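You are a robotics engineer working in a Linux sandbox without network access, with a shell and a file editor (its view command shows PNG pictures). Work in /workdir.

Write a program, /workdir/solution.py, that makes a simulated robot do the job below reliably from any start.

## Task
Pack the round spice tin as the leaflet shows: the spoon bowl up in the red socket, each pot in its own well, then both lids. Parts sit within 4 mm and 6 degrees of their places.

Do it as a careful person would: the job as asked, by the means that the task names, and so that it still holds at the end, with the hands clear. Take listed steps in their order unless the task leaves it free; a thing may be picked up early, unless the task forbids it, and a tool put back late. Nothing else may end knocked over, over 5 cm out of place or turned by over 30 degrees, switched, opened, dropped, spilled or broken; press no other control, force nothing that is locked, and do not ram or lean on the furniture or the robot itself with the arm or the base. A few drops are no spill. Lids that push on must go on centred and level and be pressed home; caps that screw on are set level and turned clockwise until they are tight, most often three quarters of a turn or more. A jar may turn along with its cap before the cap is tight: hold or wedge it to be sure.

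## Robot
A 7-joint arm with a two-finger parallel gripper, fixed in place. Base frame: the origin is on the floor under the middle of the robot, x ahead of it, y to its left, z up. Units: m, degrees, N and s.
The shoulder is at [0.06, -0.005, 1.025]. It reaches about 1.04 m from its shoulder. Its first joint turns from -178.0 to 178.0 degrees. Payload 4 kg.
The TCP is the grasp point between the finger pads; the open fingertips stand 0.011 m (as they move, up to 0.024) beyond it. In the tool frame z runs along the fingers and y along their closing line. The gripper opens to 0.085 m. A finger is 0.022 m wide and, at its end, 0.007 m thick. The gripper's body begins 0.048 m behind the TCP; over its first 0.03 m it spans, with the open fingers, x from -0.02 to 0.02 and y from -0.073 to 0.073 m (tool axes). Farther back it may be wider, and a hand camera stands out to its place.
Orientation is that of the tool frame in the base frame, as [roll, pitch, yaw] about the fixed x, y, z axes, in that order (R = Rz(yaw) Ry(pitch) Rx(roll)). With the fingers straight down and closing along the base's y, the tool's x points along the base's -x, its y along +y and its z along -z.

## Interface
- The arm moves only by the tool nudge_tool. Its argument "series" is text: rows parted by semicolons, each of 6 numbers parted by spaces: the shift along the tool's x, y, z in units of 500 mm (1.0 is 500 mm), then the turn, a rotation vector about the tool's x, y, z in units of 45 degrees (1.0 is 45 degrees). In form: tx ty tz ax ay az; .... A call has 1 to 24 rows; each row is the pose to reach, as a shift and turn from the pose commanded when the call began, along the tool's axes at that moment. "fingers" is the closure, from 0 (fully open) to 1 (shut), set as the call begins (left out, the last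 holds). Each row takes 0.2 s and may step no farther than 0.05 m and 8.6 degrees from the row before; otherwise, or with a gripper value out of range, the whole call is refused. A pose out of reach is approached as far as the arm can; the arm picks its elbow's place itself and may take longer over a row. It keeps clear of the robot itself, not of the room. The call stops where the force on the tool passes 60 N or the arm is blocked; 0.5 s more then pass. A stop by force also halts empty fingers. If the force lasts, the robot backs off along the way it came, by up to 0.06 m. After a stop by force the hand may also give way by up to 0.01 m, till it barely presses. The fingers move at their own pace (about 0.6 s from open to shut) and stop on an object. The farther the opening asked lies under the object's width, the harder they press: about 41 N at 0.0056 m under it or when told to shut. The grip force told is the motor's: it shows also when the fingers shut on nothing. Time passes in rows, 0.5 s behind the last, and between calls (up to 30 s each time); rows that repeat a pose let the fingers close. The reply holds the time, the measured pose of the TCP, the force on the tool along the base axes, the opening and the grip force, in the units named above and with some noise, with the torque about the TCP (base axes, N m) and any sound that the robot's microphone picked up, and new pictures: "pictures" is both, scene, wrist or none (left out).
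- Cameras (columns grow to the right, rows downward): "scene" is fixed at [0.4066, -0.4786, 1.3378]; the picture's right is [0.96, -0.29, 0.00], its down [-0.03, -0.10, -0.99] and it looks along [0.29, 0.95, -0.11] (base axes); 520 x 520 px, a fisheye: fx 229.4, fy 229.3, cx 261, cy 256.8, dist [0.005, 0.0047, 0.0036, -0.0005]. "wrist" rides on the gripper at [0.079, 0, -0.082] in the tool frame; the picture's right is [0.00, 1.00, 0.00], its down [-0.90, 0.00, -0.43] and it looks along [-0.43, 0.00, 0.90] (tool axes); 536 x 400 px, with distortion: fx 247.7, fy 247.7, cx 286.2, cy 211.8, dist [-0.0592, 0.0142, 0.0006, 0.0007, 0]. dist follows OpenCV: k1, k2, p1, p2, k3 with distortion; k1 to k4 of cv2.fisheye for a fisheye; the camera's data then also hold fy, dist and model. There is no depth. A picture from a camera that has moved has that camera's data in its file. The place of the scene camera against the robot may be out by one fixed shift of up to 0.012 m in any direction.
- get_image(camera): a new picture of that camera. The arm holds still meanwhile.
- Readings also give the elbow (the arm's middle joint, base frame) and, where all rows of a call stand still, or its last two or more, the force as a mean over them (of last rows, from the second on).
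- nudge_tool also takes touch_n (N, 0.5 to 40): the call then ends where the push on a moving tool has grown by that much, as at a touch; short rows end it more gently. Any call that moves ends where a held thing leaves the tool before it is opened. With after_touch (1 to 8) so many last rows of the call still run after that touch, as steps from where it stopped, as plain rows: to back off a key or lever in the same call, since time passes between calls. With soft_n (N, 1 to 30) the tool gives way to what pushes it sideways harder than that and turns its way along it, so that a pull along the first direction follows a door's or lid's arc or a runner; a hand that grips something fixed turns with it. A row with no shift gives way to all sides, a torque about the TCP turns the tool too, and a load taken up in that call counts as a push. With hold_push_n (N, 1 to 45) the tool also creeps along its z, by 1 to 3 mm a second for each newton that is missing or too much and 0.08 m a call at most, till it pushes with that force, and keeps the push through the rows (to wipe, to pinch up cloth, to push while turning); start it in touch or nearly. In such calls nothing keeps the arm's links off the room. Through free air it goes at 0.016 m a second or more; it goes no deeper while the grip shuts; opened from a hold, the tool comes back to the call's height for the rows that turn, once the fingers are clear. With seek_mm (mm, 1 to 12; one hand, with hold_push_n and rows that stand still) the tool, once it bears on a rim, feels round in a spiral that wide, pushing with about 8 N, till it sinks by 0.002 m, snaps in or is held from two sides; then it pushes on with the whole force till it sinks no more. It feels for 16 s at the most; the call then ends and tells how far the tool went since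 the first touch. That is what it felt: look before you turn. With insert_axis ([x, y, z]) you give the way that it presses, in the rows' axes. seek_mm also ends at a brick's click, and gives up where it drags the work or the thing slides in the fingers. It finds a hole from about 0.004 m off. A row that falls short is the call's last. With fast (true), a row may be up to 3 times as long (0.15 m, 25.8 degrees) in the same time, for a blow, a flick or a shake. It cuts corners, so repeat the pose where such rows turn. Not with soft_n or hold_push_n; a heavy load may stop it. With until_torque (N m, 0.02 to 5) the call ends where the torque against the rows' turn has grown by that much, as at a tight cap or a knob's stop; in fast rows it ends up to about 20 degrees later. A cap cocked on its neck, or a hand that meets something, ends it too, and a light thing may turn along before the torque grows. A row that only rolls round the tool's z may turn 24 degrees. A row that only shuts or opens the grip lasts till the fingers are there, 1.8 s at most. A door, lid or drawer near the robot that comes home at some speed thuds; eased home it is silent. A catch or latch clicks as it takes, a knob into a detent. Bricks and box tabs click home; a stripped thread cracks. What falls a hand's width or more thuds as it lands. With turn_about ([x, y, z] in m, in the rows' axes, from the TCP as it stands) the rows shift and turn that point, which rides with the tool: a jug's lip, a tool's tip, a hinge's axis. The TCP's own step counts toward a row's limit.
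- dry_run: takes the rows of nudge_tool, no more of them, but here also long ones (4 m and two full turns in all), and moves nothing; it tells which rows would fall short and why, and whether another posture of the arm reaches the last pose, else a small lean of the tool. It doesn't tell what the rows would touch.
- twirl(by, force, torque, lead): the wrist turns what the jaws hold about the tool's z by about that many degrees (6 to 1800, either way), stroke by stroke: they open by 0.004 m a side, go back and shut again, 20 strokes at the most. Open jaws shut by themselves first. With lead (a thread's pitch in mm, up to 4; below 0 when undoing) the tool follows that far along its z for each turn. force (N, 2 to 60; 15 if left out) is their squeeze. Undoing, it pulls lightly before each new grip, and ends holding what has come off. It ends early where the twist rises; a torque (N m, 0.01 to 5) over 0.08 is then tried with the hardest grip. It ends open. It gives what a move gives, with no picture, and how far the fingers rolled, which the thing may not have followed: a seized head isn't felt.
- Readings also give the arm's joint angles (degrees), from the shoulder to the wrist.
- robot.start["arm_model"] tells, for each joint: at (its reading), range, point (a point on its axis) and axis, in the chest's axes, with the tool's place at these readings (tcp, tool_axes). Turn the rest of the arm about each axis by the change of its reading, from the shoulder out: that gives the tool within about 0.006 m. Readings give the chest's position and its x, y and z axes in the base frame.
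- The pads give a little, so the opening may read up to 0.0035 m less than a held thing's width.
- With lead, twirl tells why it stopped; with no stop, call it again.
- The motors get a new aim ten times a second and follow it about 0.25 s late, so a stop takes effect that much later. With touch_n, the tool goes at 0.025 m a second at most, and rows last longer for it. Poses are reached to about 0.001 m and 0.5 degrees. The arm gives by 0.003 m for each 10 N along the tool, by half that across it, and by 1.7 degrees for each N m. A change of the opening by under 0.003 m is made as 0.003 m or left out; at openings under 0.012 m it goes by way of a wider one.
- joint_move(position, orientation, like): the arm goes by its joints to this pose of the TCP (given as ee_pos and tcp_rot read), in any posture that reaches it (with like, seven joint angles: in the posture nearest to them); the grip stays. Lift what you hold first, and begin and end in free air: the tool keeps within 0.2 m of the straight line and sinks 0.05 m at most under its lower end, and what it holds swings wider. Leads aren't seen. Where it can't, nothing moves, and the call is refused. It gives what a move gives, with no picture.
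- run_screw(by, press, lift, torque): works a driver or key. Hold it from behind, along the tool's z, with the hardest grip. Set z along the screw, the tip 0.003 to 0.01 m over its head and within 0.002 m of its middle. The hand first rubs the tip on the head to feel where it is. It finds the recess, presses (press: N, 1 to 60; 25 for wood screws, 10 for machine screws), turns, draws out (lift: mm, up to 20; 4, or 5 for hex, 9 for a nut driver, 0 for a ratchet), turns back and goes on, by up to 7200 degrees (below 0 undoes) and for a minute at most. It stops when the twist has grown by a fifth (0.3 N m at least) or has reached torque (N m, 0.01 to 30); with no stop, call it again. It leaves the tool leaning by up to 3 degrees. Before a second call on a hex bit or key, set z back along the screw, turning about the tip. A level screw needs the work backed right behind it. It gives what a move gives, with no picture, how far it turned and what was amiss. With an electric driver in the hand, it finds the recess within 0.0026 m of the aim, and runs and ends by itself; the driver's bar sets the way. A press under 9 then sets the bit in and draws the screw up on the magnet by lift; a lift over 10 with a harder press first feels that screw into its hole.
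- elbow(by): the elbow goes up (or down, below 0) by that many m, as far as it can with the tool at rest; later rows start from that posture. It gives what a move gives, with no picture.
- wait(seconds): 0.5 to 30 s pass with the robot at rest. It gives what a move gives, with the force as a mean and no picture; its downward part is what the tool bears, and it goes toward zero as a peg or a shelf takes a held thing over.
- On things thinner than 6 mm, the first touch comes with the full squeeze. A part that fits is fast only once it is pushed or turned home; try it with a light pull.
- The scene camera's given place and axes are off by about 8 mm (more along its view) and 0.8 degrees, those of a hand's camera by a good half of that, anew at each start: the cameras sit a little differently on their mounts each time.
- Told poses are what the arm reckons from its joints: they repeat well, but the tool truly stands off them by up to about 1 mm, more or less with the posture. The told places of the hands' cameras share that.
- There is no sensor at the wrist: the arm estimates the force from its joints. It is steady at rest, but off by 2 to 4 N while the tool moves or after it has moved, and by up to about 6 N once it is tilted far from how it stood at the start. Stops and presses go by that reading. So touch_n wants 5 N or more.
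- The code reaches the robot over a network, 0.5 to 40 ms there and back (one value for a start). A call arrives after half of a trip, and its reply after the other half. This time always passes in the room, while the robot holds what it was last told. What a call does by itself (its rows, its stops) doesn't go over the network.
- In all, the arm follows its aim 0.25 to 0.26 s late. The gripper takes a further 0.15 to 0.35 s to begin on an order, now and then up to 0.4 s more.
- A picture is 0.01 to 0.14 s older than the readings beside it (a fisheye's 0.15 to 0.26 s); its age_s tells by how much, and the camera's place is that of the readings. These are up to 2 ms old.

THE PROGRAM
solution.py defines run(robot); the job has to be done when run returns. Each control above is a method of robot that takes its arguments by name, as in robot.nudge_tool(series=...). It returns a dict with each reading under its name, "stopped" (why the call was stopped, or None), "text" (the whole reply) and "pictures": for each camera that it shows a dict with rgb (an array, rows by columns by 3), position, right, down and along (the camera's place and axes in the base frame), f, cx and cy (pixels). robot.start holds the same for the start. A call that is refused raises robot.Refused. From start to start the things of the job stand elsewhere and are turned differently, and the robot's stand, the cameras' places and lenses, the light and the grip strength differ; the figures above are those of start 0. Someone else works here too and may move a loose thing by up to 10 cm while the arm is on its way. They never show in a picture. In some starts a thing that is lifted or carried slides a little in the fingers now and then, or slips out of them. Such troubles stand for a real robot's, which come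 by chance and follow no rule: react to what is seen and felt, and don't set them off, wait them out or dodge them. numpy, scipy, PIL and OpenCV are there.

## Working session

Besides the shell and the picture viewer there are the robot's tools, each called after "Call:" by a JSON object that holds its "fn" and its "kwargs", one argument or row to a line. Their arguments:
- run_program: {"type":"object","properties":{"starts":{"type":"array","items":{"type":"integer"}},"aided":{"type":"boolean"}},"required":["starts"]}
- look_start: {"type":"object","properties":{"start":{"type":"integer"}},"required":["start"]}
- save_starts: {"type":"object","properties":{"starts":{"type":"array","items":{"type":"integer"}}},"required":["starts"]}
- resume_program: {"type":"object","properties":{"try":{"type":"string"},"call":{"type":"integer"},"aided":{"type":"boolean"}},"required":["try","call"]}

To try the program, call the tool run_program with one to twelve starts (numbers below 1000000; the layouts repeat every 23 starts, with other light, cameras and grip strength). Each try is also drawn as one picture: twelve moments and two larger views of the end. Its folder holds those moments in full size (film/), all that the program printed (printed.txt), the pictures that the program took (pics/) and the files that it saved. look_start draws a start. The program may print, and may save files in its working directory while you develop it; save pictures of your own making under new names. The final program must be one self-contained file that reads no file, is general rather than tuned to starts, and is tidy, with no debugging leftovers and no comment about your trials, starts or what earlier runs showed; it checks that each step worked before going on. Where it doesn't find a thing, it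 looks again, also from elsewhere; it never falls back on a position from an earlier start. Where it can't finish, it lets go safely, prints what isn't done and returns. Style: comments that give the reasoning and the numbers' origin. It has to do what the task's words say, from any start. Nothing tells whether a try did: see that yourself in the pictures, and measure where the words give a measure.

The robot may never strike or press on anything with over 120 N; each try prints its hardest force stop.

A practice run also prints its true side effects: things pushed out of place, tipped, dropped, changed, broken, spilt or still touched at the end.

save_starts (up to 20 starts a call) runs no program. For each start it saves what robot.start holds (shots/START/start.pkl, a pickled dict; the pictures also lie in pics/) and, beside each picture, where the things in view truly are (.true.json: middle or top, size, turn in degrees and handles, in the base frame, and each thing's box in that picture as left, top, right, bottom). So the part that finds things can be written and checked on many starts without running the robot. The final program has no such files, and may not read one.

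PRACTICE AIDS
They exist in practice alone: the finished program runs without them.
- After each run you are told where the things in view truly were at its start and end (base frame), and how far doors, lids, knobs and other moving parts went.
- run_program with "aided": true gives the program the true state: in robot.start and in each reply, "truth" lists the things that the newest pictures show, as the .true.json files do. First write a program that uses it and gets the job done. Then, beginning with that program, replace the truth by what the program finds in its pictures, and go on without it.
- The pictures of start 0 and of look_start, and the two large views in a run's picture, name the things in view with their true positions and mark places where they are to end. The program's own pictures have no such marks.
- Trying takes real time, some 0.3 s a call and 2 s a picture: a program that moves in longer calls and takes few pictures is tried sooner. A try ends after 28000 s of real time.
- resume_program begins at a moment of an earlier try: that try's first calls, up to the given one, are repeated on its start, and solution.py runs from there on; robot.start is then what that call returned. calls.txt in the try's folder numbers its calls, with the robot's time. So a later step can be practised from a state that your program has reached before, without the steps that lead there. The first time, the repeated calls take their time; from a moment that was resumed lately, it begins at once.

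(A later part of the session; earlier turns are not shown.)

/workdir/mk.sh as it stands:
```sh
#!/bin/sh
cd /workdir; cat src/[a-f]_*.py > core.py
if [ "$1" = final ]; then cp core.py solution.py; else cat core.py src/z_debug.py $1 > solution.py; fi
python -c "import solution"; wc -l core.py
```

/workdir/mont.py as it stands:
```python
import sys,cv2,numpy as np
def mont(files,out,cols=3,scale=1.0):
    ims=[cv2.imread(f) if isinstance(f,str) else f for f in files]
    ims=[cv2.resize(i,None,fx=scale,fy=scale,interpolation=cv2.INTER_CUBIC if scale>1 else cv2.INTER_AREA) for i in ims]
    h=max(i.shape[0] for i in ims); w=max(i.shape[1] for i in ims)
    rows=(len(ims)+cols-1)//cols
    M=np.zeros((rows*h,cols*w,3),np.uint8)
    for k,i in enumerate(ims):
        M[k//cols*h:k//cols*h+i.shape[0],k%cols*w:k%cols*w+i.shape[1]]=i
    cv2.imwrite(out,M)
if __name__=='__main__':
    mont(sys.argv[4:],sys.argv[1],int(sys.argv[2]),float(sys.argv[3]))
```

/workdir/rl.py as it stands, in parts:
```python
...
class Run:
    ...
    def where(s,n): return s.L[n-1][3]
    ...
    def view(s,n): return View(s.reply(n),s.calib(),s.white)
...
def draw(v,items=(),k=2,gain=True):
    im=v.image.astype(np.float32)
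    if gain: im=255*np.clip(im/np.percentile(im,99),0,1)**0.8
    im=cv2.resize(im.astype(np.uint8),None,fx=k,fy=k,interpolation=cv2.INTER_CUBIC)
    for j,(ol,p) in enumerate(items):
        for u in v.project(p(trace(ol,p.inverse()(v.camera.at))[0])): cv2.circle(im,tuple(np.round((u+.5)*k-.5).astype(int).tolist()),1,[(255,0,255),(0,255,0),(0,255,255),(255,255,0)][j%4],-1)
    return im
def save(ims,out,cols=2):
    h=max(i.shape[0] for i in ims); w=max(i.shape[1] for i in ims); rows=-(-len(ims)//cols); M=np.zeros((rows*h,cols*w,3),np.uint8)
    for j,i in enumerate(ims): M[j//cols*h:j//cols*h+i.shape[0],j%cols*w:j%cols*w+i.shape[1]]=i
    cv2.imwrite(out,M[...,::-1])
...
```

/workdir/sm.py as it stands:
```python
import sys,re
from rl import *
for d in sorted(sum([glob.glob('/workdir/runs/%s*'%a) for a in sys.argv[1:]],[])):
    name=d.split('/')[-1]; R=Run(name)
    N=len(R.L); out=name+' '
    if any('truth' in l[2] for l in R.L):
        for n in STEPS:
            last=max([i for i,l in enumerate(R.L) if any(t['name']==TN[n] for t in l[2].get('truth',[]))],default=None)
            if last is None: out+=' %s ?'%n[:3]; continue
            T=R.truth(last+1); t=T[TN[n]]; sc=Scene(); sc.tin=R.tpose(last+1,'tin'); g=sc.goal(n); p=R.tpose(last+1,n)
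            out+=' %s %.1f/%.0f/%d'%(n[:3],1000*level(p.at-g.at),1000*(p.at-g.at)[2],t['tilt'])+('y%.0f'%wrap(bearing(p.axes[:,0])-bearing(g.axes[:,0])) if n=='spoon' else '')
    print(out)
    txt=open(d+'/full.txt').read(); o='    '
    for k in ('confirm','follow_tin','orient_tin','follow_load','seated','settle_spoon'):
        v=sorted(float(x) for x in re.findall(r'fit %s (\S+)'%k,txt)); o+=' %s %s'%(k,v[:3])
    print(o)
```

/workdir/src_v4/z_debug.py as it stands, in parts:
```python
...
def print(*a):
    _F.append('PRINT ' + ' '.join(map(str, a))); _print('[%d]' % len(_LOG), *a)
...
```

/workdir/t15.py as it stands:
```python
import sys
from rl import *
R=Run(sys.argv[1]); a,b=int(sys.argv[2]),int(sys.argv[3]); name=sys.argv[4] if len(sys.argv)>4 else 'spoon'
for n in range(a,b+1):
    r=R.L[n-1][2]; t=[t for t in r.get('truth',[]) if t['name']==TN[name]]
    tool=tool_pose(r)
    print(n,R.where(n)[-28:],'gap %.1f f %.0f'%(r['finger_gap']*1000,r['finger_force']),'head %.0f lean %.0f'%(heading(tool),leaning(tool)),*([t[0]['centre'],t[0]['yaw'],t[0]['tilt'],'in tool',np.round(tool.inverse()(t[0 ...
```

View /workdir/v/a.png

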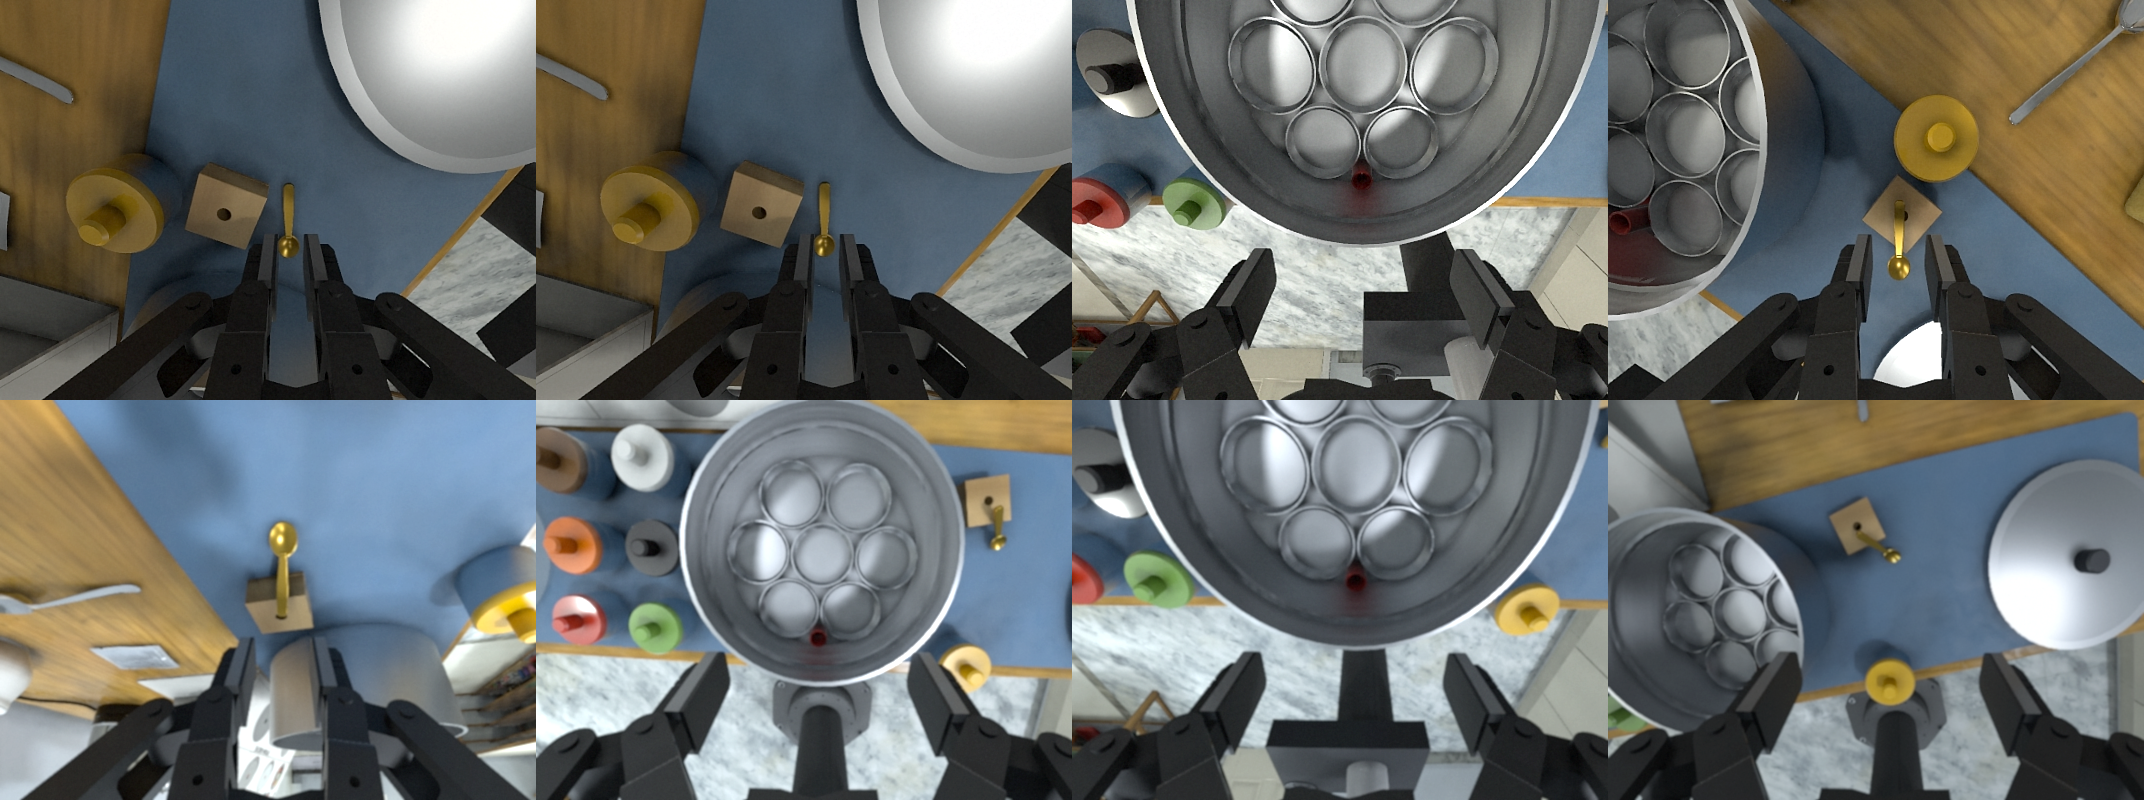

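```bash
cd /workdir && ./mk.sh
```

```text
1352 core.py
```

Call:
{"fn": "run_program", "kwargs": {
  "starts": [26,27,28,29,30,31,32,33,34,35,36,37],
  "aided": true
}}

```text
start 26: the program ran to its end; ended at 1161 s after 220 calls; force stops 0; side effects: none; picture: runs/026_start26/film.png
truly, at the start (base frame, m): round spice tin middle [0.573, 0.175, 0.832], turned 3.0 degrees; white spice pot middle [0.692, 0.329, 0.816], turned -90.0 degrees; yellow spice pot middle [0.528, 0.02, 0.816], turned -95.0 degrees; red spice pot middle [0.548, 0.406, 0.816], turned -90.0 degrees; green spice pot middle [0.544, 0.329, 0.816], turned -90.0 degrees; brown spice pot middle [0.688, 0.406, 0.816], turned -90.0 degrees; black spice pot middle [0.618, 0.324, 0.816], turned -90.0 degrees; orange spice pot middle [0.618, 0.401, 0.816], turned -90.0 degrees; brass spice spoon middle [0.668, 0.021, 0.822], turned -90.0 degrees; clear inner lid middle [0.618, 0.554, 0.798], turned -90.0 degrees; steel tin lid middle [0.603, -0.206, 0.807], turned 106.0 degrees; long blue board middle [0.618, 0.194, 0.784], turned -90.0 degrees; spoon rest middle [0.668, 0.022, 0.8], turned -90.0 degrees; spice leaflet middle [0.83, 0.39, 0.913], turned -90.0 degrees
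truly, at the end (base frame, m): round spice tin middle [0.573, 0.175, 0.832], turned 3.0 degrees; white spice pot middle [0.572, 0.175, 0.82], turned -103.0 degrees; yellow spice pot middle [0.54, 0.227, 0.82], turned 22.0 degrees; red spice pot middle [0.601, 0.229, 0.82], turned -71.0 degrees; green spice pot middle [0.512, 0.173, 0.82], turned -124.0 degrees; brown spice pot middle [0.634, 0.178, 0.82], turned -108.0 degrees; black spice pot middle [0.618, 0.324, 0.816], turned -90.0 degrees; orange spice pot middle [0.605, 0.188, 0.855], turned 152.0 degrees; brass spice spoon middle [0.577, 0.096, 0.822], turned -87.0 degrees; clear inner lid middle [0.618, 0.554, 0.798], turned -90.0 degrees; steel tin lid middle [0.603, -0.206, 0.807], turned 106.0 degrees; long blue board middle [0.618, 0.194, 0.784], turned -90.0 degrees; spoon rest middle [0.668, 0.022, 0.8], turned -90.0 degrees
truly, parts that move: kettle lid turns from 0 (shut) to 82 (open) degrees: -0 at the start, -0 to -0 on the way, -0 at the end
[32] red: it was not where it had been seen
[119] orange: it slipped out of the fingers
[131] orange: it was not found
[142] orange: it was not found
[153] orange: it was not found
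[164] orange: it was not found
[175] orange: it was not found
[186] orange: it was not found
[197] orange: it was not found
[208] orange: it was not found
[219] orange: it was not found
[220] Not done: orange, black, clear lid, steel lid.

start 27: the program ran to its end; ended at 371 s after 174 calls; force stops 0; side effects: none; picture: runs/026_start27/film.png
truly, at the start (base frame, m): round spice tin middle [0.668, 0.024, 0.832], turned -90.0 degrees; white spice pot middle [0.742, 0.179, 0.816], turned -90.0 degrees; yellow spice pot middle [0.568, -0.119, 0.816], turned 16.0 degrees; red spice pot middle [0.598, 0.256, 0.816], turned -90.0 degrees; green spice pot middle [0.594, 0.179, 0.816], turned -90.0 degrees; brown spice pot middle [0.738, 0.256, 0.816], turned -90.0 degrees; black spice pot middle [0.668, 0.174, 0.816], turned -90.0 degrees; orange spice pot middle [0.668, 0.251, 0.816], turned -90.0 degrees; brass spice spoon middle [0.718, -0.129, 0.822], turned -90.0 degrees; clear inner lid middle [0.668, 0.404, 0.798], turned -90.0 degrees; steel tin lid middle [0.644, -0.339, 0.807], turned -71.0 degrees
truly, at the end (base frame, m): round spice tin middle [0.668, 0.024, 0.832], turned -90.0 degrees; steel tin lid middle [0.668, 0.024, 0.885], turned -40.0 degrees; long blue board middle [0.668, 0.044, 0.784], turned -90.0 degrees
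truly, parts that move: kettle switch turns from 0 (shut) to 14 (open) degrees: -0 at the start, -0 to -0 on the way, -0 at the end; dial turns from 0 (shut) to 355 (open) degrees: 0 at the start, 0 to 0 on the way, 0 at the end; kettle lid turns from 0 (shut) to 82 (open) degrees: -0 at the start, -0 to -0 on the way, -0 at the end
[93] green: it was not where it had been seen
[174] The tin is packed and closed.

start 28: the program ran to its end; ended at 396 s after 181 calls; force stops 0; side effects: none; picture: runs/026_start28/film.png
truly, at the start (base frame, m): round spice tin middle [0.618, 0.124, 0.832], turned -90.0 degrees; white spice pot middle [0.692, 0.279, 0.816], turned -90.0 degrees; yellow spice pot middle [0.538, -0.057, 0.816], turned -95.0 degrees; red spice pot middle [0.548, 0.356, 0.816], turned -90.0 degrees; green spice pot middle [0.519, 0.284, 0.816], turned -88.0 degrees; brown spice pot middle [0.688, 0.356, 0.816], turned -90.0 degrees; black spice pot middle [0.618, 0.274, 0.816], turned -90.0 degrees; orange spice pot middle [0.618, 0.351, 0.816], turned -90.0 degrees; brass spice spoon middle [0.668, -0.029, 0.822], turned -90.0 degrees; clear inner lid middle [0.618, 0.504, 0.798], turned -90.0 degrees; steel tin lid middle [0.599, -0.226, 0.807], turned -11.0 degrees; long blue board middle [0.618, 0.144, 0.784], turned -90.0 degrees; spoon rest middle [0.668, -0.028, 0.8], turned -90.0 degrees
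truly, at the end (base frame, m): round spice tin middle [0.618, 0.124, 0.832], turned -90.0 degrees; steel tin lid middle [0.617, 0.123, 0.885], turned 26.0 degrees; long blue board middle [0.618, 0.144, 0.784], turned -90.0 degrees; spoon rest middle [0.668, -0.028, 0.8], turned -90.0 degrees
truly, parts that move: kettle lid turns from 0 (shut) to 82 (open) degrees: -0 at the start, -0 to -0 on the way, -0 at the end; dial turns from 0 (shut) to 355 (open) degrees: 0 at the start, 0 to 0 on the way, 0 at the end
[144] clear lid: it slipped out of the fingers
[181] The tin is packed and closed.

start 29: the program ran to its end; ended at 373 s after 171 calls; force stops 0; side effects: none; picture: runs/026_start29/film.png
truly, at the start (base frame, m): round spice tin middle [0.668, 0.024, 0.832], turned -90.0 degrees; white spice pot middle [0.742, 0.179, 0.816], turned -90.0 degrees; yellow spice pot middle [0.769, -0.159, 0.816], turned -84.0 degrees; red spice pot middle [0.598, 0.256, 0.816], turned -90.0 degrees; green spice pot middle [0.594, 0.179, 0.816], turned -90.0 degrees; brown spice pot middle [0.738, 0.256, 0.816], turned -90.0 degrees; black spice pot middle [0.668, 0.174, 0.816], turned -90.0 degrees; orange spice pot middle [0.668, 0.251, 0.816], turned -90.0 degrees; brass spice spoon middle [0.718, -0.129, 0.822], turned -90.0 degrees; clear inner lid middle [0.668, 0.404, 0.798], turned -90.0 degrees; steel tin lid middle [0.67, -0.341, 0.807], turned -10.0 degrees
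truly, at the end (base frame, m): round spice tin middle [0.668, 0.024, 0.832], turned -90.0 degrees; steel tin lid middle [0.667, 0.024, 0.885], turned 19.0 degrees; long blue board middle [0.668, 0.044, 0.784], turned -90.0 degrees
truly, parts that move: kettle lid turns from 0 (shut) to 82 (open) degrees: -0 at the start, -0 to -0 on the way, -0 at the end; dial turns from 0 (shut) to 355 (open) degrees: 0 at the start, 0 to 0 on the way, 0 at the end
[171] The tin is packed and closed.

start 30: the program ran to its end; ended at 414 s after 192 calls; force stops 0; side effects: none; picture: runs/026_start30/film.png
truly, at the start (base frame, m): round spice tin middle [0.668, 0.124, 0.832], turned -90.0 degrees; white spice pot middle [0.742, 0.279, 0.816], turned -90.0 degrees; yellow spice pot middle [0.568, -0.063, 0.816], turned -139.0 degrees; red spice pot middle [0.598, 0.356, 0.816], turned -90.0 degrees; green spice pot middle [0.594, 0.279, 0.816], turned -90.0 degrees; brown spice pot middle [0.738, 0.356, 0.816], turned -90.0 degrees; black spice pot middle [0.668, 0.274, 0.816], turned -90.0 degrees; orange spice pot middle [0.668, 0.351, 0.816], turned -90.0 degrees; brass spice spoon middle [0.718, -0.029, 0.822], turned -90.0 degrees; clear inner lid middle [0.668, 0.504, 0.798], turned -90.0 degrees; steel tin lid middle [0.642, -0.231, 0.807], turned -22.0 degrees; spoon rest middle [0.718, -0.028, 0.8], turned -90.0 degrees; long blue board middle [0.668, 0.144, 0.784], turned -90.0 degrees
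truly, at the end (base frame, m): round spice tin middle [0.667, 0.124, 0.832], turned -90.0 degrees; steel tin lid middle [0.668, 0.123, 0.885], turned 14.0 degrees; long blue board middle [0.668, 0.144, 0.784], turned -90.0 degrees; spoon rest middle [0.718, -0.028, 0.8], turned -90.0 degrees
truly, parts that move: kettle lid turns from 0 (shut) to 82 (open) degrees: -0 at the start, -0 to -0 on the way, -0 at the end; dial turns from 0 (shut) to 355 (open) degrees: 0 at the start, 0 to 0 on the way, 0 at the end
[62] yellow: it slipped out of the fingers
[192] The tin is packed and closed.

start 31: the program ran to its end; ended at 406 s after 186 calls; force stops 0; side effects: none; picture: runs/026_start31/film.png
truly, at the start (base frame, m): round spice tin middle [0.618, 0.174, 0.832], turned -90.0 degrees; white spice pot middle [0.692, 0.329, 0.816], turned -90.0 degrees; yellow spice pot middle [0.77, 0.082, 0.807], turned 97.0 degrees; red spice pot middle [0.548, 0.406, 0.816], turned -90.0 degrees; green spice pot middle [0.544, 0.329, 0.816], turned -90.0 degrees; brown spice pot middle [0.688, 0.406, 0.816], turned -90.0 degrees; black spice pot middle [0.618, 0.324, 0.816], turned -90.0 degrees; orange spice pot middle [0.618, 0.401, 0.816], turned -90.0 degrees; brass spice spoon middle [0.668, 0.021, 0.822], turned -90.0 degrees; clear inner lid middle [0.594, 0.601, 0.798], turned -7.0 degrees; steel tin lid middle [0.645, -0.176, 0.807], turned -2.0 degrees; spoon rest middle [0.668, 0.022, 0.8], turned -90.0 degrees; sponge middle [0.83, -0.16, 0.796]
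truly, at the end (base frame, m): round spice tin middle [0.618, 0.174, 0.832], turned -90.0 degrees; steel tin lid middle [0.619, 0.174, 0.885], turned 27.0 degrees; long blue board middle [0.618, 0.194, 0.784], turned -90.0 degrees; spoon rest middle [0.668, 0.022, 0.8], turned -90.0 degrees
truly, parts that move: kettle lid turns from 0 (shut) to 82 (open) degrees: -0 at the start, -0 to -0 on the way, -0 at the end; dial turns from 0 (shut) to 355 (open) degrees: 0 at the start, 0 to 0 on the way, 0 at the end
[78] brown: it was not where it had been seen
[164] steel lid: it slipped out of the fingers
[186] The tin is packed and closed.

start 32: the program ran to its end; ended at 373 s after 173 calls; force stops 0; side effects: none; picture: runs/026_start32/film.png
truly, at the start (base frame, m): round spice tin middle [0.568, 0.174, 0.832], turned -90.0 degrees; white spice pot middle [0.642, 0.329, 0.816], turned -90.0 degrees; yellow spice pot middle [0.518, 0.022, 0.816], turned -90.0 degrees; red spice pot middle [0.474, 0.432, 0.816], turned -170.0 degrees; green spice pot middle [0.471, 0.324, 0.816], turned -81.0 degrees; brown spice pot middle [0.638, 0.406, 0.816], turned -90.0 degrees; black spice pot middle [0.724, 0.069, 0.807], turned -159.0 degrees; orange spice pot middle [0.568, 0.401, 0.816], turned -90.0 degrees; brass spice spoon middle [0.618, 0.021, 0.822], turned -90.0 degrees; clear inner lid middle [0.568, 0.554, 0.798], turned -90.0 degrees; steel tin lid middle [0.552, -0.219, 0.807], turned -92.0 degrees; spoon rest middle [0.618, 0.022, 0.8], turned -90.0 degrees; long blue board middle [0.568, 0.194, 0.784], turned -90.0 degrees
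truly, at the end (base frame, m): round spice tin middle [0.568, 0.174, 0.832], turned -90.0 degrees; steel tin lid middle [0.567, 0.174, 0.885], turned -54.0 degrees; long blue board middle [0.568, 0.194, 0.784], turned -90.0 degrees; spoon rest middle [0.618, 0.022, 0.8], turned -90.0 degrees
truly, parts that move: kettle switch turns from 0 (shut) to 14 (open) degrees: -0 at the start, -0 to -0 on the way, -0 at the end; kettle lid turns from 0 (shut) to 82 (open) degrees: -0 at the start, -0 to -0 on the way, -0 at the end; dial turns from 0 (shut) to 355 (open) degrees: 0 at the start, 0 to 0 on the way, 0 at the end
[173] The tin is packed and closed.

start 33: the program ran to its end; ended at 364 s after 169 calls; force stops 0; side effects: none; picture: runs/026_start33/film.png
truly, at the start (base frame, m): round spice tin middle [0.568, 0.024, 0.832], turned -90.0 degrees; white spice pot middle [0.642, 0.179, 0.816], turned -90.0 degrees; yellow spice pot middle [0.48, -0.146, 0.816], turned -106.0 degrees; red spice pot middle [0.498, 0.256, 0.816], turned -90.0 degrees; green spice pot middle [0.494, 0.179, 0.816], turned -90.0 degrees; brown spice pot middle [0.638, 0.256, 0.816], turned -90.0 degrees; black spice pot middle [0.568, 0.174, 0.816], turned -90.0 degrees; orange spice pot middle [0.568, 0.251, 0.816], turned -90.0 degrees; brass spice spoon middle [0.618, -0.129, 0.822], turned -90.0 degrees; clear inner lid middle [0.54, 0.446, 0.798], turned 104.0 degrees; steel tin lid middle [0.586, -0.326, 0.807], turned 7.0 degrees; long blue board middle [0.568, 0.044, 0.784], turned -90.0 degrees; spice leaflet middle [0.78, 0.24, 0.913], turned -90.0 degrees; spoon rest middle [0.618, -0.128, 0.8], turned -90.0 degrees
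truly, at the end (base frame, m): round spice tin middle [0.568, 0.024, 0.832], turned -90.0 degrees; steel tin lid middle [0.567, 0.024, 0.885], turned 39.0 degrees; long blue board middle [0.568, 0.044, 0.784], turned -90.0 degrees; spice leaflet middle [0.78, 0.24, 0.913], turned -90.0 degrees; spoon rest middle [0.618, -0.128, 0.8], turned -90.0 degrees
truly, parts that move: kettle lid turns from 0 (shut) to 82 (open) degrees: -0 at the start, -0 to -0 on the way, -0 at the end; dial turns from 0 (shut) to 355 (open) degrees: 0 at the start, 0 to 0 on the way, 0 at the end
[169] The tin is packed and closed.

start 34: the program ran to its end; ended at 358 s after 170 calls; force stops 0; side effects: none; picture: runs/026_start34/film.png
truly, at the start (base frame, m): round spice tin middle [0.668, 0.124, 0.832], turned -90.0 degrees; white spice pot middle [0.742, 0.279, 0.816], turned -90.0 degrees; yellow spice pot middle [0.587, -0.005, 0.816], turned 111.0 degrees; red spice pot middle [0.598, 0.356, 0.816], turned -90.0 degrees; green spice pot middle [0.594, 0.279, 0.816], turned -90.0 degrees; brown spice pot middle [0.738, 0.356, 0.816], turned -90.0 degrees; black spice pot middle [0.668, 0.274, 0.816], turned -90.0 degrees; orange spice pot middle [0.668, 0.351, 0.816], turned -90.0 degrees; brass spice spoon middle [0.718, -0.029, 0.822], turned -90.0 degrees; clear inner lid middle [0.623, 0.541, 0.798], turned -52.0 degrees; steel tin lid middle [0.663, -0.274, 0.807], turned -148.0 degrees
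truly, at the end (base frame, m): round spice tin middle [0.668, 0.124, 0.832], turned -90.0 degrees; steel tin lid middle [0.668, 0.124, 0.885], turned -108.0 degrees; long blue board middle [0.668, 0.144, 0.784], turned -90.0 degrees; spoon rest middle [0.718, -0.028, 0.8], turned -90.0 degrees
truly, parts that move: kettle switch turns from 0 (shut) to 14 (open) degrees: -0 at the start, -0 to -0 on the way, -0 at the end; kettle lid turns from 0 (shut) to 82 (open) degrees: -0 at the start, -0 to -0 on the way, -0 at the end; dial turns from 0 (shut) to 355 (open) degrees: 0 at the start, 0 to 0 on the way, 0 at the end
[170] The tin is packed and closed.

start 35: the program ran to its end; ended at 424 s after 198 calls; force stops 0; side effects: none; picture: runs/026_start35/film.png
truly, at the start (base frame, m): round spice tin middle [0.668, 0.074, 0.832], turned -90.0 degrees; white spice pot middle [0.742, 0.229, 0.816], turned -90.0 degrees; yellow spice pot middle [0.618, -0.078, 0.816], turned -90.0 degrees; red spice pot middle [0.598, 0.306, 0.816], turned -90.0 degrees; green spice pot middle [0.569, 0.221, 0.816], turned 49.0 degrees; brown spice pot middle [0.738, 0.306, 0.816], turned -90.0 degrees; black spice pot middle [0.668, 0.224, 0.816], turned -90.0 degrees; orange spice pot middle [0.668, 0.301, 0.816], turned -90.0 degrees; clear inner lid middle [0.619, 0.495, 0.798], turned 163.0 degrees; steel tin lid middle [0.657, -0.288, 0.807], turned -43.0 degrees; long blue board middle [0.668, 0.094, 0.784], turned -90.0 degrees
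truly, at the end (base frame, m): round spice tin middle [0.668, 0.074, 0.832], turned -90.0 degrees; steel tin lid middle [0.668, 0.074, 0.885], turned -17.0 degrees; long blue board middle [0.668, 0.094, 0.784], turned -90.0 degrees; spoon rest middle [0.718, -0.078, 0.8], turned -90.0 degrees
truly, parts that move: dial turns from 0 (shut) to 355 (open) degrees: 0 at the start, 0 to 0 on the way, 0 at the end
[108] green: it slipped out of the fingers
[198] The tin is packed and closed.

start 36: the program ran to its end; ended at 1165 s after 305 calls; force stops 0; side effects: none; picture: runs/026_start36/film.png
truly, at the start (base frame, m): round spice tin middle [0.568, 0.224, 0.832], turned -90.0 degrees; white spice pot middle [0.642, 0.379, 0.816], turned -90.0 degrees; yellow spice pot middle [0.673, 0.087, 0.816], turned 7.0 degrees; red spice pot middle [0.471, 0.454, 0.816], turned 60.0 degrees; green spice pot middle [0.47, 0.365, 0.816], turned -176.0 degrees; brown spice pot middle [0.638, 0.456, 0.816], turned -90.0 degrees; black spice pot middle [0.568, 0.374, 0.816], turned -90.0 degrees; orange spice pot middle [0.568, 0.451, 0.816], turned -90.0 degrees; brass spice spoon middle [0.618, 0.071, 0.822], turned -90.0 degrees; clear inner lid middle [0.568, 0.604, 0.798], turned -90.0 degrees; steel tin lid middle [0.529, -0.095, 0.807], turned 129.0 degrees; spoon rest middle [0.618, 0.072, 0.8], turned -90.0 degrees
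truly, at the end (base frame, m): round spice tin middle [0.568, 0.224, 0.832], turned -90.0 degrees; white spice pot middle [0.568, 0.224, 0.82], turned -94.0 degrees; yellow spice pot middle [0.621, 0.254, 0.82], turned 29.0 degrees; red spice pot middle [0.62, 0.194, 0.82], turned -18.0 degrees; green spice pot middle [0.568, 0.285, 0.82], turned -128.0 degrees; brown spice pot middle [0.568, 0.164, 0.82], turned 156.0 degrees; black spice pot middle [0.514, 0.255, 0.82], turned -157.0 degrees; orange spice pot middle [0.515, 0.193, 0.82], turned -96.0 degrees; brass spice spoon middle [0.49, 0.224, 0.822], turned -90.0 degrees; clear inner lid middle [0.568, 0.604, 0.798], turned -90.0 degrees; steel tin lid middle [0.529, -0.095, 0.807], turned 129.0 degrees; spoon rest middle [0.618, 0.072, 0.8], turned -90.0 degrees; long blue board middle [0.568, 0.244, 0.784], turned -90.0 degrees
truly, parts that move: kettle switch turns from 0 (shut) to 14 (open) degrees: -0 at the start, -0 to -0 on the way, -0 at the end; kettle lid turns from 0 (shut) to 82 (open) degrees: -0 at the start, -0 to -0 on the way, -0 at the end
[136] black: not in place: black
[156] black: it was not found
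[171] black: it was not found
[190] black: it was not found
[209] black: it was not found
[228] black: it was not found
[247] black: it was not found
[266] black: it was not found
[285] black: it was not found
[304] black: it was not found
[305] Not done: black, clear lid, steel lid.

start 37: the program ran to its end; ended at 377 s after 172 calls; force stops 0; side effects: none; picture: runs/026_start37/film.png
truly, at the start (base frame, m): round spice tin middle [0.618, 0.124, 0.832], turned -90.0 degrees; white spice pot middle [0.692, 0.279, 0.816], turned -90.0 degrees; yellow spice pot middle [0.659, -0.088, 0.816], turned -5.0 degrees; red spice pot middle [0.548, 0.356, 0.816], turned -90.0 degrees; green spice pot middle [0.511, 0.283, 0.816], turned 85.0 degrees; brown spice pot middle [0.688, 0.356, 0.816], turned -90.0 degrees; black spice pot middle [0.618, 0.274, 0.816], turned -90.0 degrees; orange spice pot middle [0.618, 0.351, 0.816], turned -90.0 degrees; clear inner lid middle [0.572, 0.554, 0.798], turned 33.0 degrees; steel tin lid middle [0.613, -0.283, 0.807], turned 61.0 degrees
truly, at the end (base frame, m): round spice tin middle [0.618, 0.124, 0.832], turned -90.0 degrees; steel tin lid middle [0.617, 0.124, 0.885], turned 102.0 degrees; long blue board middle [0.618, 0.144, 0.784], turned -90.0 degrees; spoon rest middle [0.668, -0.028, 0.8], turned -90.0 degrees
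truly, parts that move: kettle lid turns from 0 (shut) to 82 (open) degrees: -0 at the start, -0 to -0 on the way, -0 at the end; dial turns from 0 (shut) to 355 (open) degrees: 0 at the start, 0 to 0 on the way, 0 at the end
[172] The tin is packed and closed.
```

```bash
cd /workdir && python sm.py 026; echo; grep -nE "^(13[0-9]|14[0-5]) |seated|PRINT|orient_tin|find" runs/026_start36/full.txt | sed -n '/^[0-9]*:130 /,$p' | cut -c1-150 | head -70; python t15.py 026_start26 113 121 orange
```

```text
026_start26  spo 0.3/0/2y-90 red 0.5/-0/0 yel 0.9/-0/0 whi 1.0/-0/0 bro 0.2/-0/0 gre 1.2/-0/0 ora 64.2/35/91 bla 216.0/-4/0 cle 381.7/-64/0 ste 382.2/-78/0
     confirm [0.36, 0.36, 0.65] follow_tin [0.67, 0.71, 0.71] orient_tin [0.47, 0.47, 0.48] follow_load [0.41, 0.41, 0.42] seated [0.4, 0.4, 0.41] settle_spoon []
026_start27  spo 0.4/0/0y0 red 0.5/-0/0 yel 0.5/-0/0 whi 0.0/-0/0 bro 1.4/-0/0 gre 1.0/-0/0 ora 1.0/-0/0 bla 0.5/-0/0 cle 1.0/-0/0 ste 0.0/0/0
     confirm [0.38, 0.43, 0.61] follow_tin [0.63, 0.63, 0.65] orient_tin [0.49, 0.49, 0.51] follow_load [0.34, 0.36, 0.36] seated [0.36, 0.4, 0.4] settle_spoon []
026_start28  spo 0.4/0/0y-1 red 0.5/-0/0 yel 0.5/-0/0 whi 0.0/-0/0 bro 1.0/-0/0 gre 0.0/-0/0 ora 1.5/-0/0 bla 0.5/-0/0 cle 1.0/-0/0 ste 1.4/0/0
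     confirm [0.44, 0.61, 0.63] follow_tin [0.65, 0.66, 0.7] orient_tin [0.48, 0.49, 0.49] follow_load [0.26, 0.35, 0.35] seated [0.38, 0.38, 0.38] settle_spoon []
026_start29  spo 1.7/0/4y1 red 0.5/-0/0 yel 1.0/-0/0 whi 1.0/-0/0 bro 1.0/-0/0 gre 0.0/-0/0 ora 0.5/-0/0 bla 1.3/-0/0 cle 0.0/-0/0 ste 1.0/0/0
     confirm [0.36, 0.62, 0.62] follow_tin [0.63, 0.63, 0.7] orient_tin [0.47, 0.47, 0.47] follow_load [0.32, 0.33, 0.34] seated [0.33, 0.35, 0.37] settle_spoon []
026_start30  spo 1.1/0/3y90 red 1.3/-0/0 yel 1.0/-0/0 whi 0.0/-0/0 bro 1.0/-0/0 gre 1.0/-0/0 ora 1.0/-0/0 bla 1.5/-0/0 cle 1.0/-0/0 ste 1.4/0/0
     confirm [0.39, 0.57, 0.58] follow_tin [0.62, 0.65, 0.67] orient_tin [0.43, 0.43, 0.44] follow_load [0.31, 0.35, 0.37] seated [0.37, 0.37, 0.37] settle_spoon []
026_start31  spo 0.4/0/0y0 red 0.5/-0/0 yel 0.5/-0/0 whi 1.0/-0/0 bro 1.4/-0/0 gre 1.0/-0/0 ora 1.0/-0/0 bla 0.5/-0/0 cle 1.0/-0/0 ste 1.0/0/0
     confirm [0.34, 0.42, 0.6] follow_tin [0.61, 0.63, 0.71] orient_tin [0.46, 0.47, 0.47] follow_load [0.18, 0.36, 0.37] seated [0.37, 0.37, 0.39] settle_spoon []
026_start32  spo 0.4/0/0y0 red 0.5/-0/0 yel 1.7/-0/0 whi 1.4/-0/0 bro 1.4/-0/0 gre 1.0/-0/0 ora 0.5/-0/0 bla 0.5/-0/0 cle 1.0/-0/0 ste 1.0/0/0
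     confirm [0.44, 0.62, 0.65] follow_tin [0.67, 0.67, 0.69] orient_tin [0.49, 0.5, 0.51] follow_load [0.29, 0.3, 0.34] seated [0.39, 0.4, 0.41] settle_spoon []
026_start33  spo 0.4/0/0y0 red 0.5/-0/0 yel 0.5/-0/0 whi 1.4/-0/0 bro 1.4/-0/0 gre 1.0/-0/0 ora 0.5/-0/0 bla 0.5/-0/0 cle 1.4/-0/0 ste 1.0/0/0
     confirm [0.35, 0.57, 0.59] follow_tin [0.59, 0.62, 0.63] orient_tin [0.41, 0.42, 0.43] follow_load [0.34, 0.35, 0.36] seated [0.32, 0.34, 0.35] settle_spoon []
026_start34  spo 0.4/0/1y1 red 1.0/-0/0 yel 0.5/-0/0 whi 0.0/-0/0 bro 1.0/-0/0 gre 1.0/-0/0 ora 0.5/-0/0 bla 1.5/-0/0 cle 0.0/-0/0 ste 0.0/0/0
     confirm [0.28, 0.62, 0.62] follow_tin [0.62, 0.63, 0.71] orient_tin [0.47, 0.48, 0.49] follow_load [0.32, 0.36, 0.38] seated [0.37, 0.38, 0.39] settle_spoon []
026_start35  spo 0.4/0/0y-7 red 1.3/-0/0 yel 0.5/-0/0 whi 1.0/-0/0 bro 1.0/-0/0 gre 0.0/-0/0 ora 1.0/-0/0 bla 1.3/-0/0 cle 1.4/-0/0 ste 0.0/0/0
     confirm [0.38, 0.55, 0.56] follow_tin [0.61, 0.61, 0.67] orient_tin [0.36, 0.38, 0.39] follow_load [0.3, 0.34, 0.34] seated [0.36, 0.42, 0.44] settle_spoon []
026_start36  spo 1.4/0/0y0 red 1.0/-0/0 yel 0.5/-0/0 whi 0.0/-0/0 bro 1.0/-0/0 gre 0.0/-0/0 ora 0.5/-0/0 bla 1.3/-0/0 cle 380.0/-64/0 ste 321.4/-78/0
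     confirm [0.4, 0.53, 0.54] follow_tin [0.57, 0.58, 0.62] orient_tin [0.36, 0.37, 0.37] follow_load [0.3, 0.31, 0.34] seated [0.29, 0.29, 0.34] settle_spoon []
026_start37  spo 0.4/0/0y0 red 1.0/-0/0 yel 0.5/-0/0 whi 1.0/-0/0 bro 0.0/-0/0 gre 0.0/-0/0 ora 1.5/-0/0 bla 0.5/-0/0 cle 1.0/-0/0 ste 1.0/0/0
     confirm [0.4, 0.58, 0.6] follow_tin [0.63, 0.64, 0.64] orient_tin [0.44, 0.44, 0.46] follow_load [0.25, 0.34, 0.36] seated [0.38, 0.39, 0.39] settle_spoon []

270:130 place>feel t291.9 [0.5152, 0.2567, 0.8763] gap14.8 F[0.3, -0.3, 0.6]   
271:131 place>move t292.8 [0.5143, 0.2549, 0.8745] gap14.8 F[0.4, 0.1, -0.2]   
272:132 place>feel t295.1 [0.5143, 0.2552, 0.8572] gap14.8 F[-0.7, 0.6, 0.9] stopped in row 8: the force on the tool changed by as much as was asked; 
273:133 place>let_go>fingers t297.0 [0.5143, 0.2552, 0.8573] gap21.6 F[-0.4, 1.0, 0.6]   
274:134 place>let_go>lift>move t298.5 [0.5143, 0.2554, 0.921] gap22.1 F[0.0, -0.1, 0.3]   
275:135 check>locate_tin>look_down>move t301.1 [0.517, 0.2018, 0.9466] gap85.3 F[1.0, 0.5, 1.2]   PIC
276:      fit orient_tin 0.46 [ 0.5 -0.1 -0.4] [0.  0.  0.1]
277:   orient_tin True [-0.2  1.1  0.1] tilt 0/0 yaw -89.8/-90.0
278:      fit seated 0.55 [-1.5  1.   0. ] [0. 0. 0.]
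279:   seated red True
280:      fit seated 0.55 [-0.9 -0.8  0. ] [0. 0. 0.]
281:   seated yellow True
282:      fit seated 0.64 [-0.8  0.1  0. ] [0. 0. 0.]
283:   seated white True
284:      fit seated 0.34 [1.1 1.7 0. ] [0. 0. 0.]
285:   seated brown True
286:      fit seated 0.41 [-0.4  0.4  0. ] [0. 0. 0.]
287:   seated green True
288:      fit seated 0.60 [-0.3  0.3  0. ] [0. 0. 0.]
289:   seated orange True
290:      fit seated 0.29 [-0.6  0.8  0. ] [0. 0. 0.]
291:   seated black False
292:136 check>locate_tin>look_down>move t304.1 [0.5721, 0.1693, 0.9469] gap85.3 F[-0.6, 0.5, 0.5]   PIC
293:      fit orient_tin 0.46 [ 0.4 -0.3 -0.6] [0.  0.  0.1]
294:   orient_tin True [-0.1  0.9  0. ] tilt 0/0 yaw -89.7/-90.0
295:      fit seated 0.29 [-0.  -0.2  0. ] [0. 0. 0.]
296:   seated black False
297:PRINT black: not in place: black
298:137 pick>locate>look_down>move t307.0 [0.4666, 0.2279, 0.9739] gap85.3 F[0.7, 0.4, -0.3]   PIC
299:138 pick>locate>move t311.6 [0.5064, 0.2252, 0.938] gap85.3 F[-0.6, -0.1, -0.2]   PIC
300:139 pick>locate>move t316.6 [0.4931, 0.2501, 0.9373] gap85.3 F[-0.1, -0.2, 0.2]   
301:140 pick>locate>move t319.9 [0.485, 0.2635, 0.9372] gap85.3 F[0.8, -0.4, -0.1]   PIC
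302:   find_fallen black None
303:   find black False 
304:141 pick>locate>move t332.1 [0.5193, -0.151, 1.1389] gap85.3 F[1.2, 0.5, -1.0]   PIC
305:142 pick>locate>move t334.4 [0.5217, 0.1206, 1.1397] gap85.3 F[0.2, 0.6, -0.8]   PIC
306:143 pick>locate>move t337.0 [0.5187, 0.4199, 1.1387] gap85.3 F[0.4, 0.3, -0.6]   PIC
307:   find black True [0.1 0.7 0. ] tilt 1/0
308:144 pick>locate>look_down>move t341.6 [0.4653, 0.2272, 0.9734] gap85.3 F[0.1, -0.2, 0.6]   PIC
309:145 pick>locate>move t346.1 [0.5069, 0.2261, 0.9376] gap85.3 F[0.3, -1.0, -0.1]   PIC
312:   find_fallen black None
313:   find black False 
318:   find black True [ 0.4  0.6 -0.8] tilt 2/0
324:   find_fallen black None
325:   find black False 
326:PRINT black: it was not found
331:   find_fallen black None
332:   find black False 
336:   find black True [-0.3  0.9  0. ] tilt 2/0
341:   find_fallen black None
342:   find black False 
347:   find_fallen black None
348:   find black False 
349:PRINT black: it was not found
354:   find_fallen black None
355:   find black False 
359:   find black True [-0.   0.9  0.4] tilt 1/0
364:   find_fallen black None
365:   find black False 
370:   find black True [-0.3  1.  -0.3] tilt 1/0
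375:   find_fallen black None
376:   find black False 
377:PRINT black: it was not found
382:   find_fallen black None
383:   find black False 
387:   find black True [-0.4  0.6 -0.3] tilt 1/0
392:   find_fallen black None
393:   find black False 
398:   find black True [ 0.2  0.6 -0. ] tilt 1/0
403:   find_fallen black None
113 pick>move gap 36.4 f 0 head 36 lean 5 [0.618, 0.401, 0.816] -90.0 0 in tool [-11.7  -1.3 145.5]
114 pick>move gap 36.4 f 0 head 36 lean 5 [0.618, 0.401, 0.816] -90.0 0 in tool [-5.   0.  69.3]
115 pick>move gap 36.4 f 0 head 36 lean 5 [0.618, 0.401, 0.816] -90.0 0 in tool [-4.2  0.5 60.8]
116 pick>feel gap 36.4 f 0 head 36 lean 5 [0.618, 0.401, 0.816] -90.0 0 in tool [-3.1 -0.7 37.6]
117 pick>grip>fingers gap 14.8 f 35 head 36 lean 5 [0.618, 0.401, 0.817] -90.0 0 in tool [-3.  -0.7 36.4]
118 pick>lift>move gap 14.8 f 35 head 36 lean 5 [0.618, 0.401, 0.925] -90.0 0 in tool [-3.1 -0.6 37. ]
119 place>line_up>move gap 0.0 f 28 head -32 lean 5 [0.605, 0.188, 0.856] 155.0 90 in tool [ -3.7  17.1 106.2]
120 recover>fingers gap 22.9 f 0 head -32 lean 5 [0.605, 0.188, 0.855] 152.0 91 in tool [ -4.1  16.8 107.2]
121 pick>locate>look_down>move gap 85.3 f 0 head 21 lean 14 [0.605, 0.188, 0.855] 152.0 91 in tool [ 17.7  15.2 121.4]
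```

```bash
cd /workdir && python - <<'E'
from rl import *
R=Run('026_start36'); Q=Run('026_start26')
print([(n,R.where(n)[-24:]) for n in R.pics if 128<n<146])
print([(n,Q.where(n)[-24:]) for n in Q.pics if 112<n<132])
a=[n for n in R.pics if 133<n<146][:3]; b=[n for n in Q.pics if 119<n<132][:3]
save([draw(R.view(n),k=1) for n in a]+[draw(Q.view(n),k=1) for n in b],'v/a.png',3)
E
```

```text
[(135, 'ocate_tin>look_down>move'), (136, 'ocate_tin>look_down>move'), (137, 'ck>locate>look_down>move'), (138, 'pick>locate>move'), (140, 'pick>locate>move'), (141, 'pick>locate>move'), (142, 'pick>locate>move'), (143, 'pick>locate>move'), (144, 'ck>locate>look_down>move'), (145, 'pick>locate>move')]
[(114, 'pick>move'), (119, 'place>line_up>move'), (121, 'ck>locate>look_down>move'), (122, 'pick>locate>move'), (124, 'pick>locate>move'), (125, 'pick>locate>move'), (126, 'pick>locate>move'), (127, 'pick>locate>move'), (128, 'pick>locate>move'), (129, 'pick>locate>move'), (130, 'pick>locate>move'), (131, 'pick>locate>move')]
```

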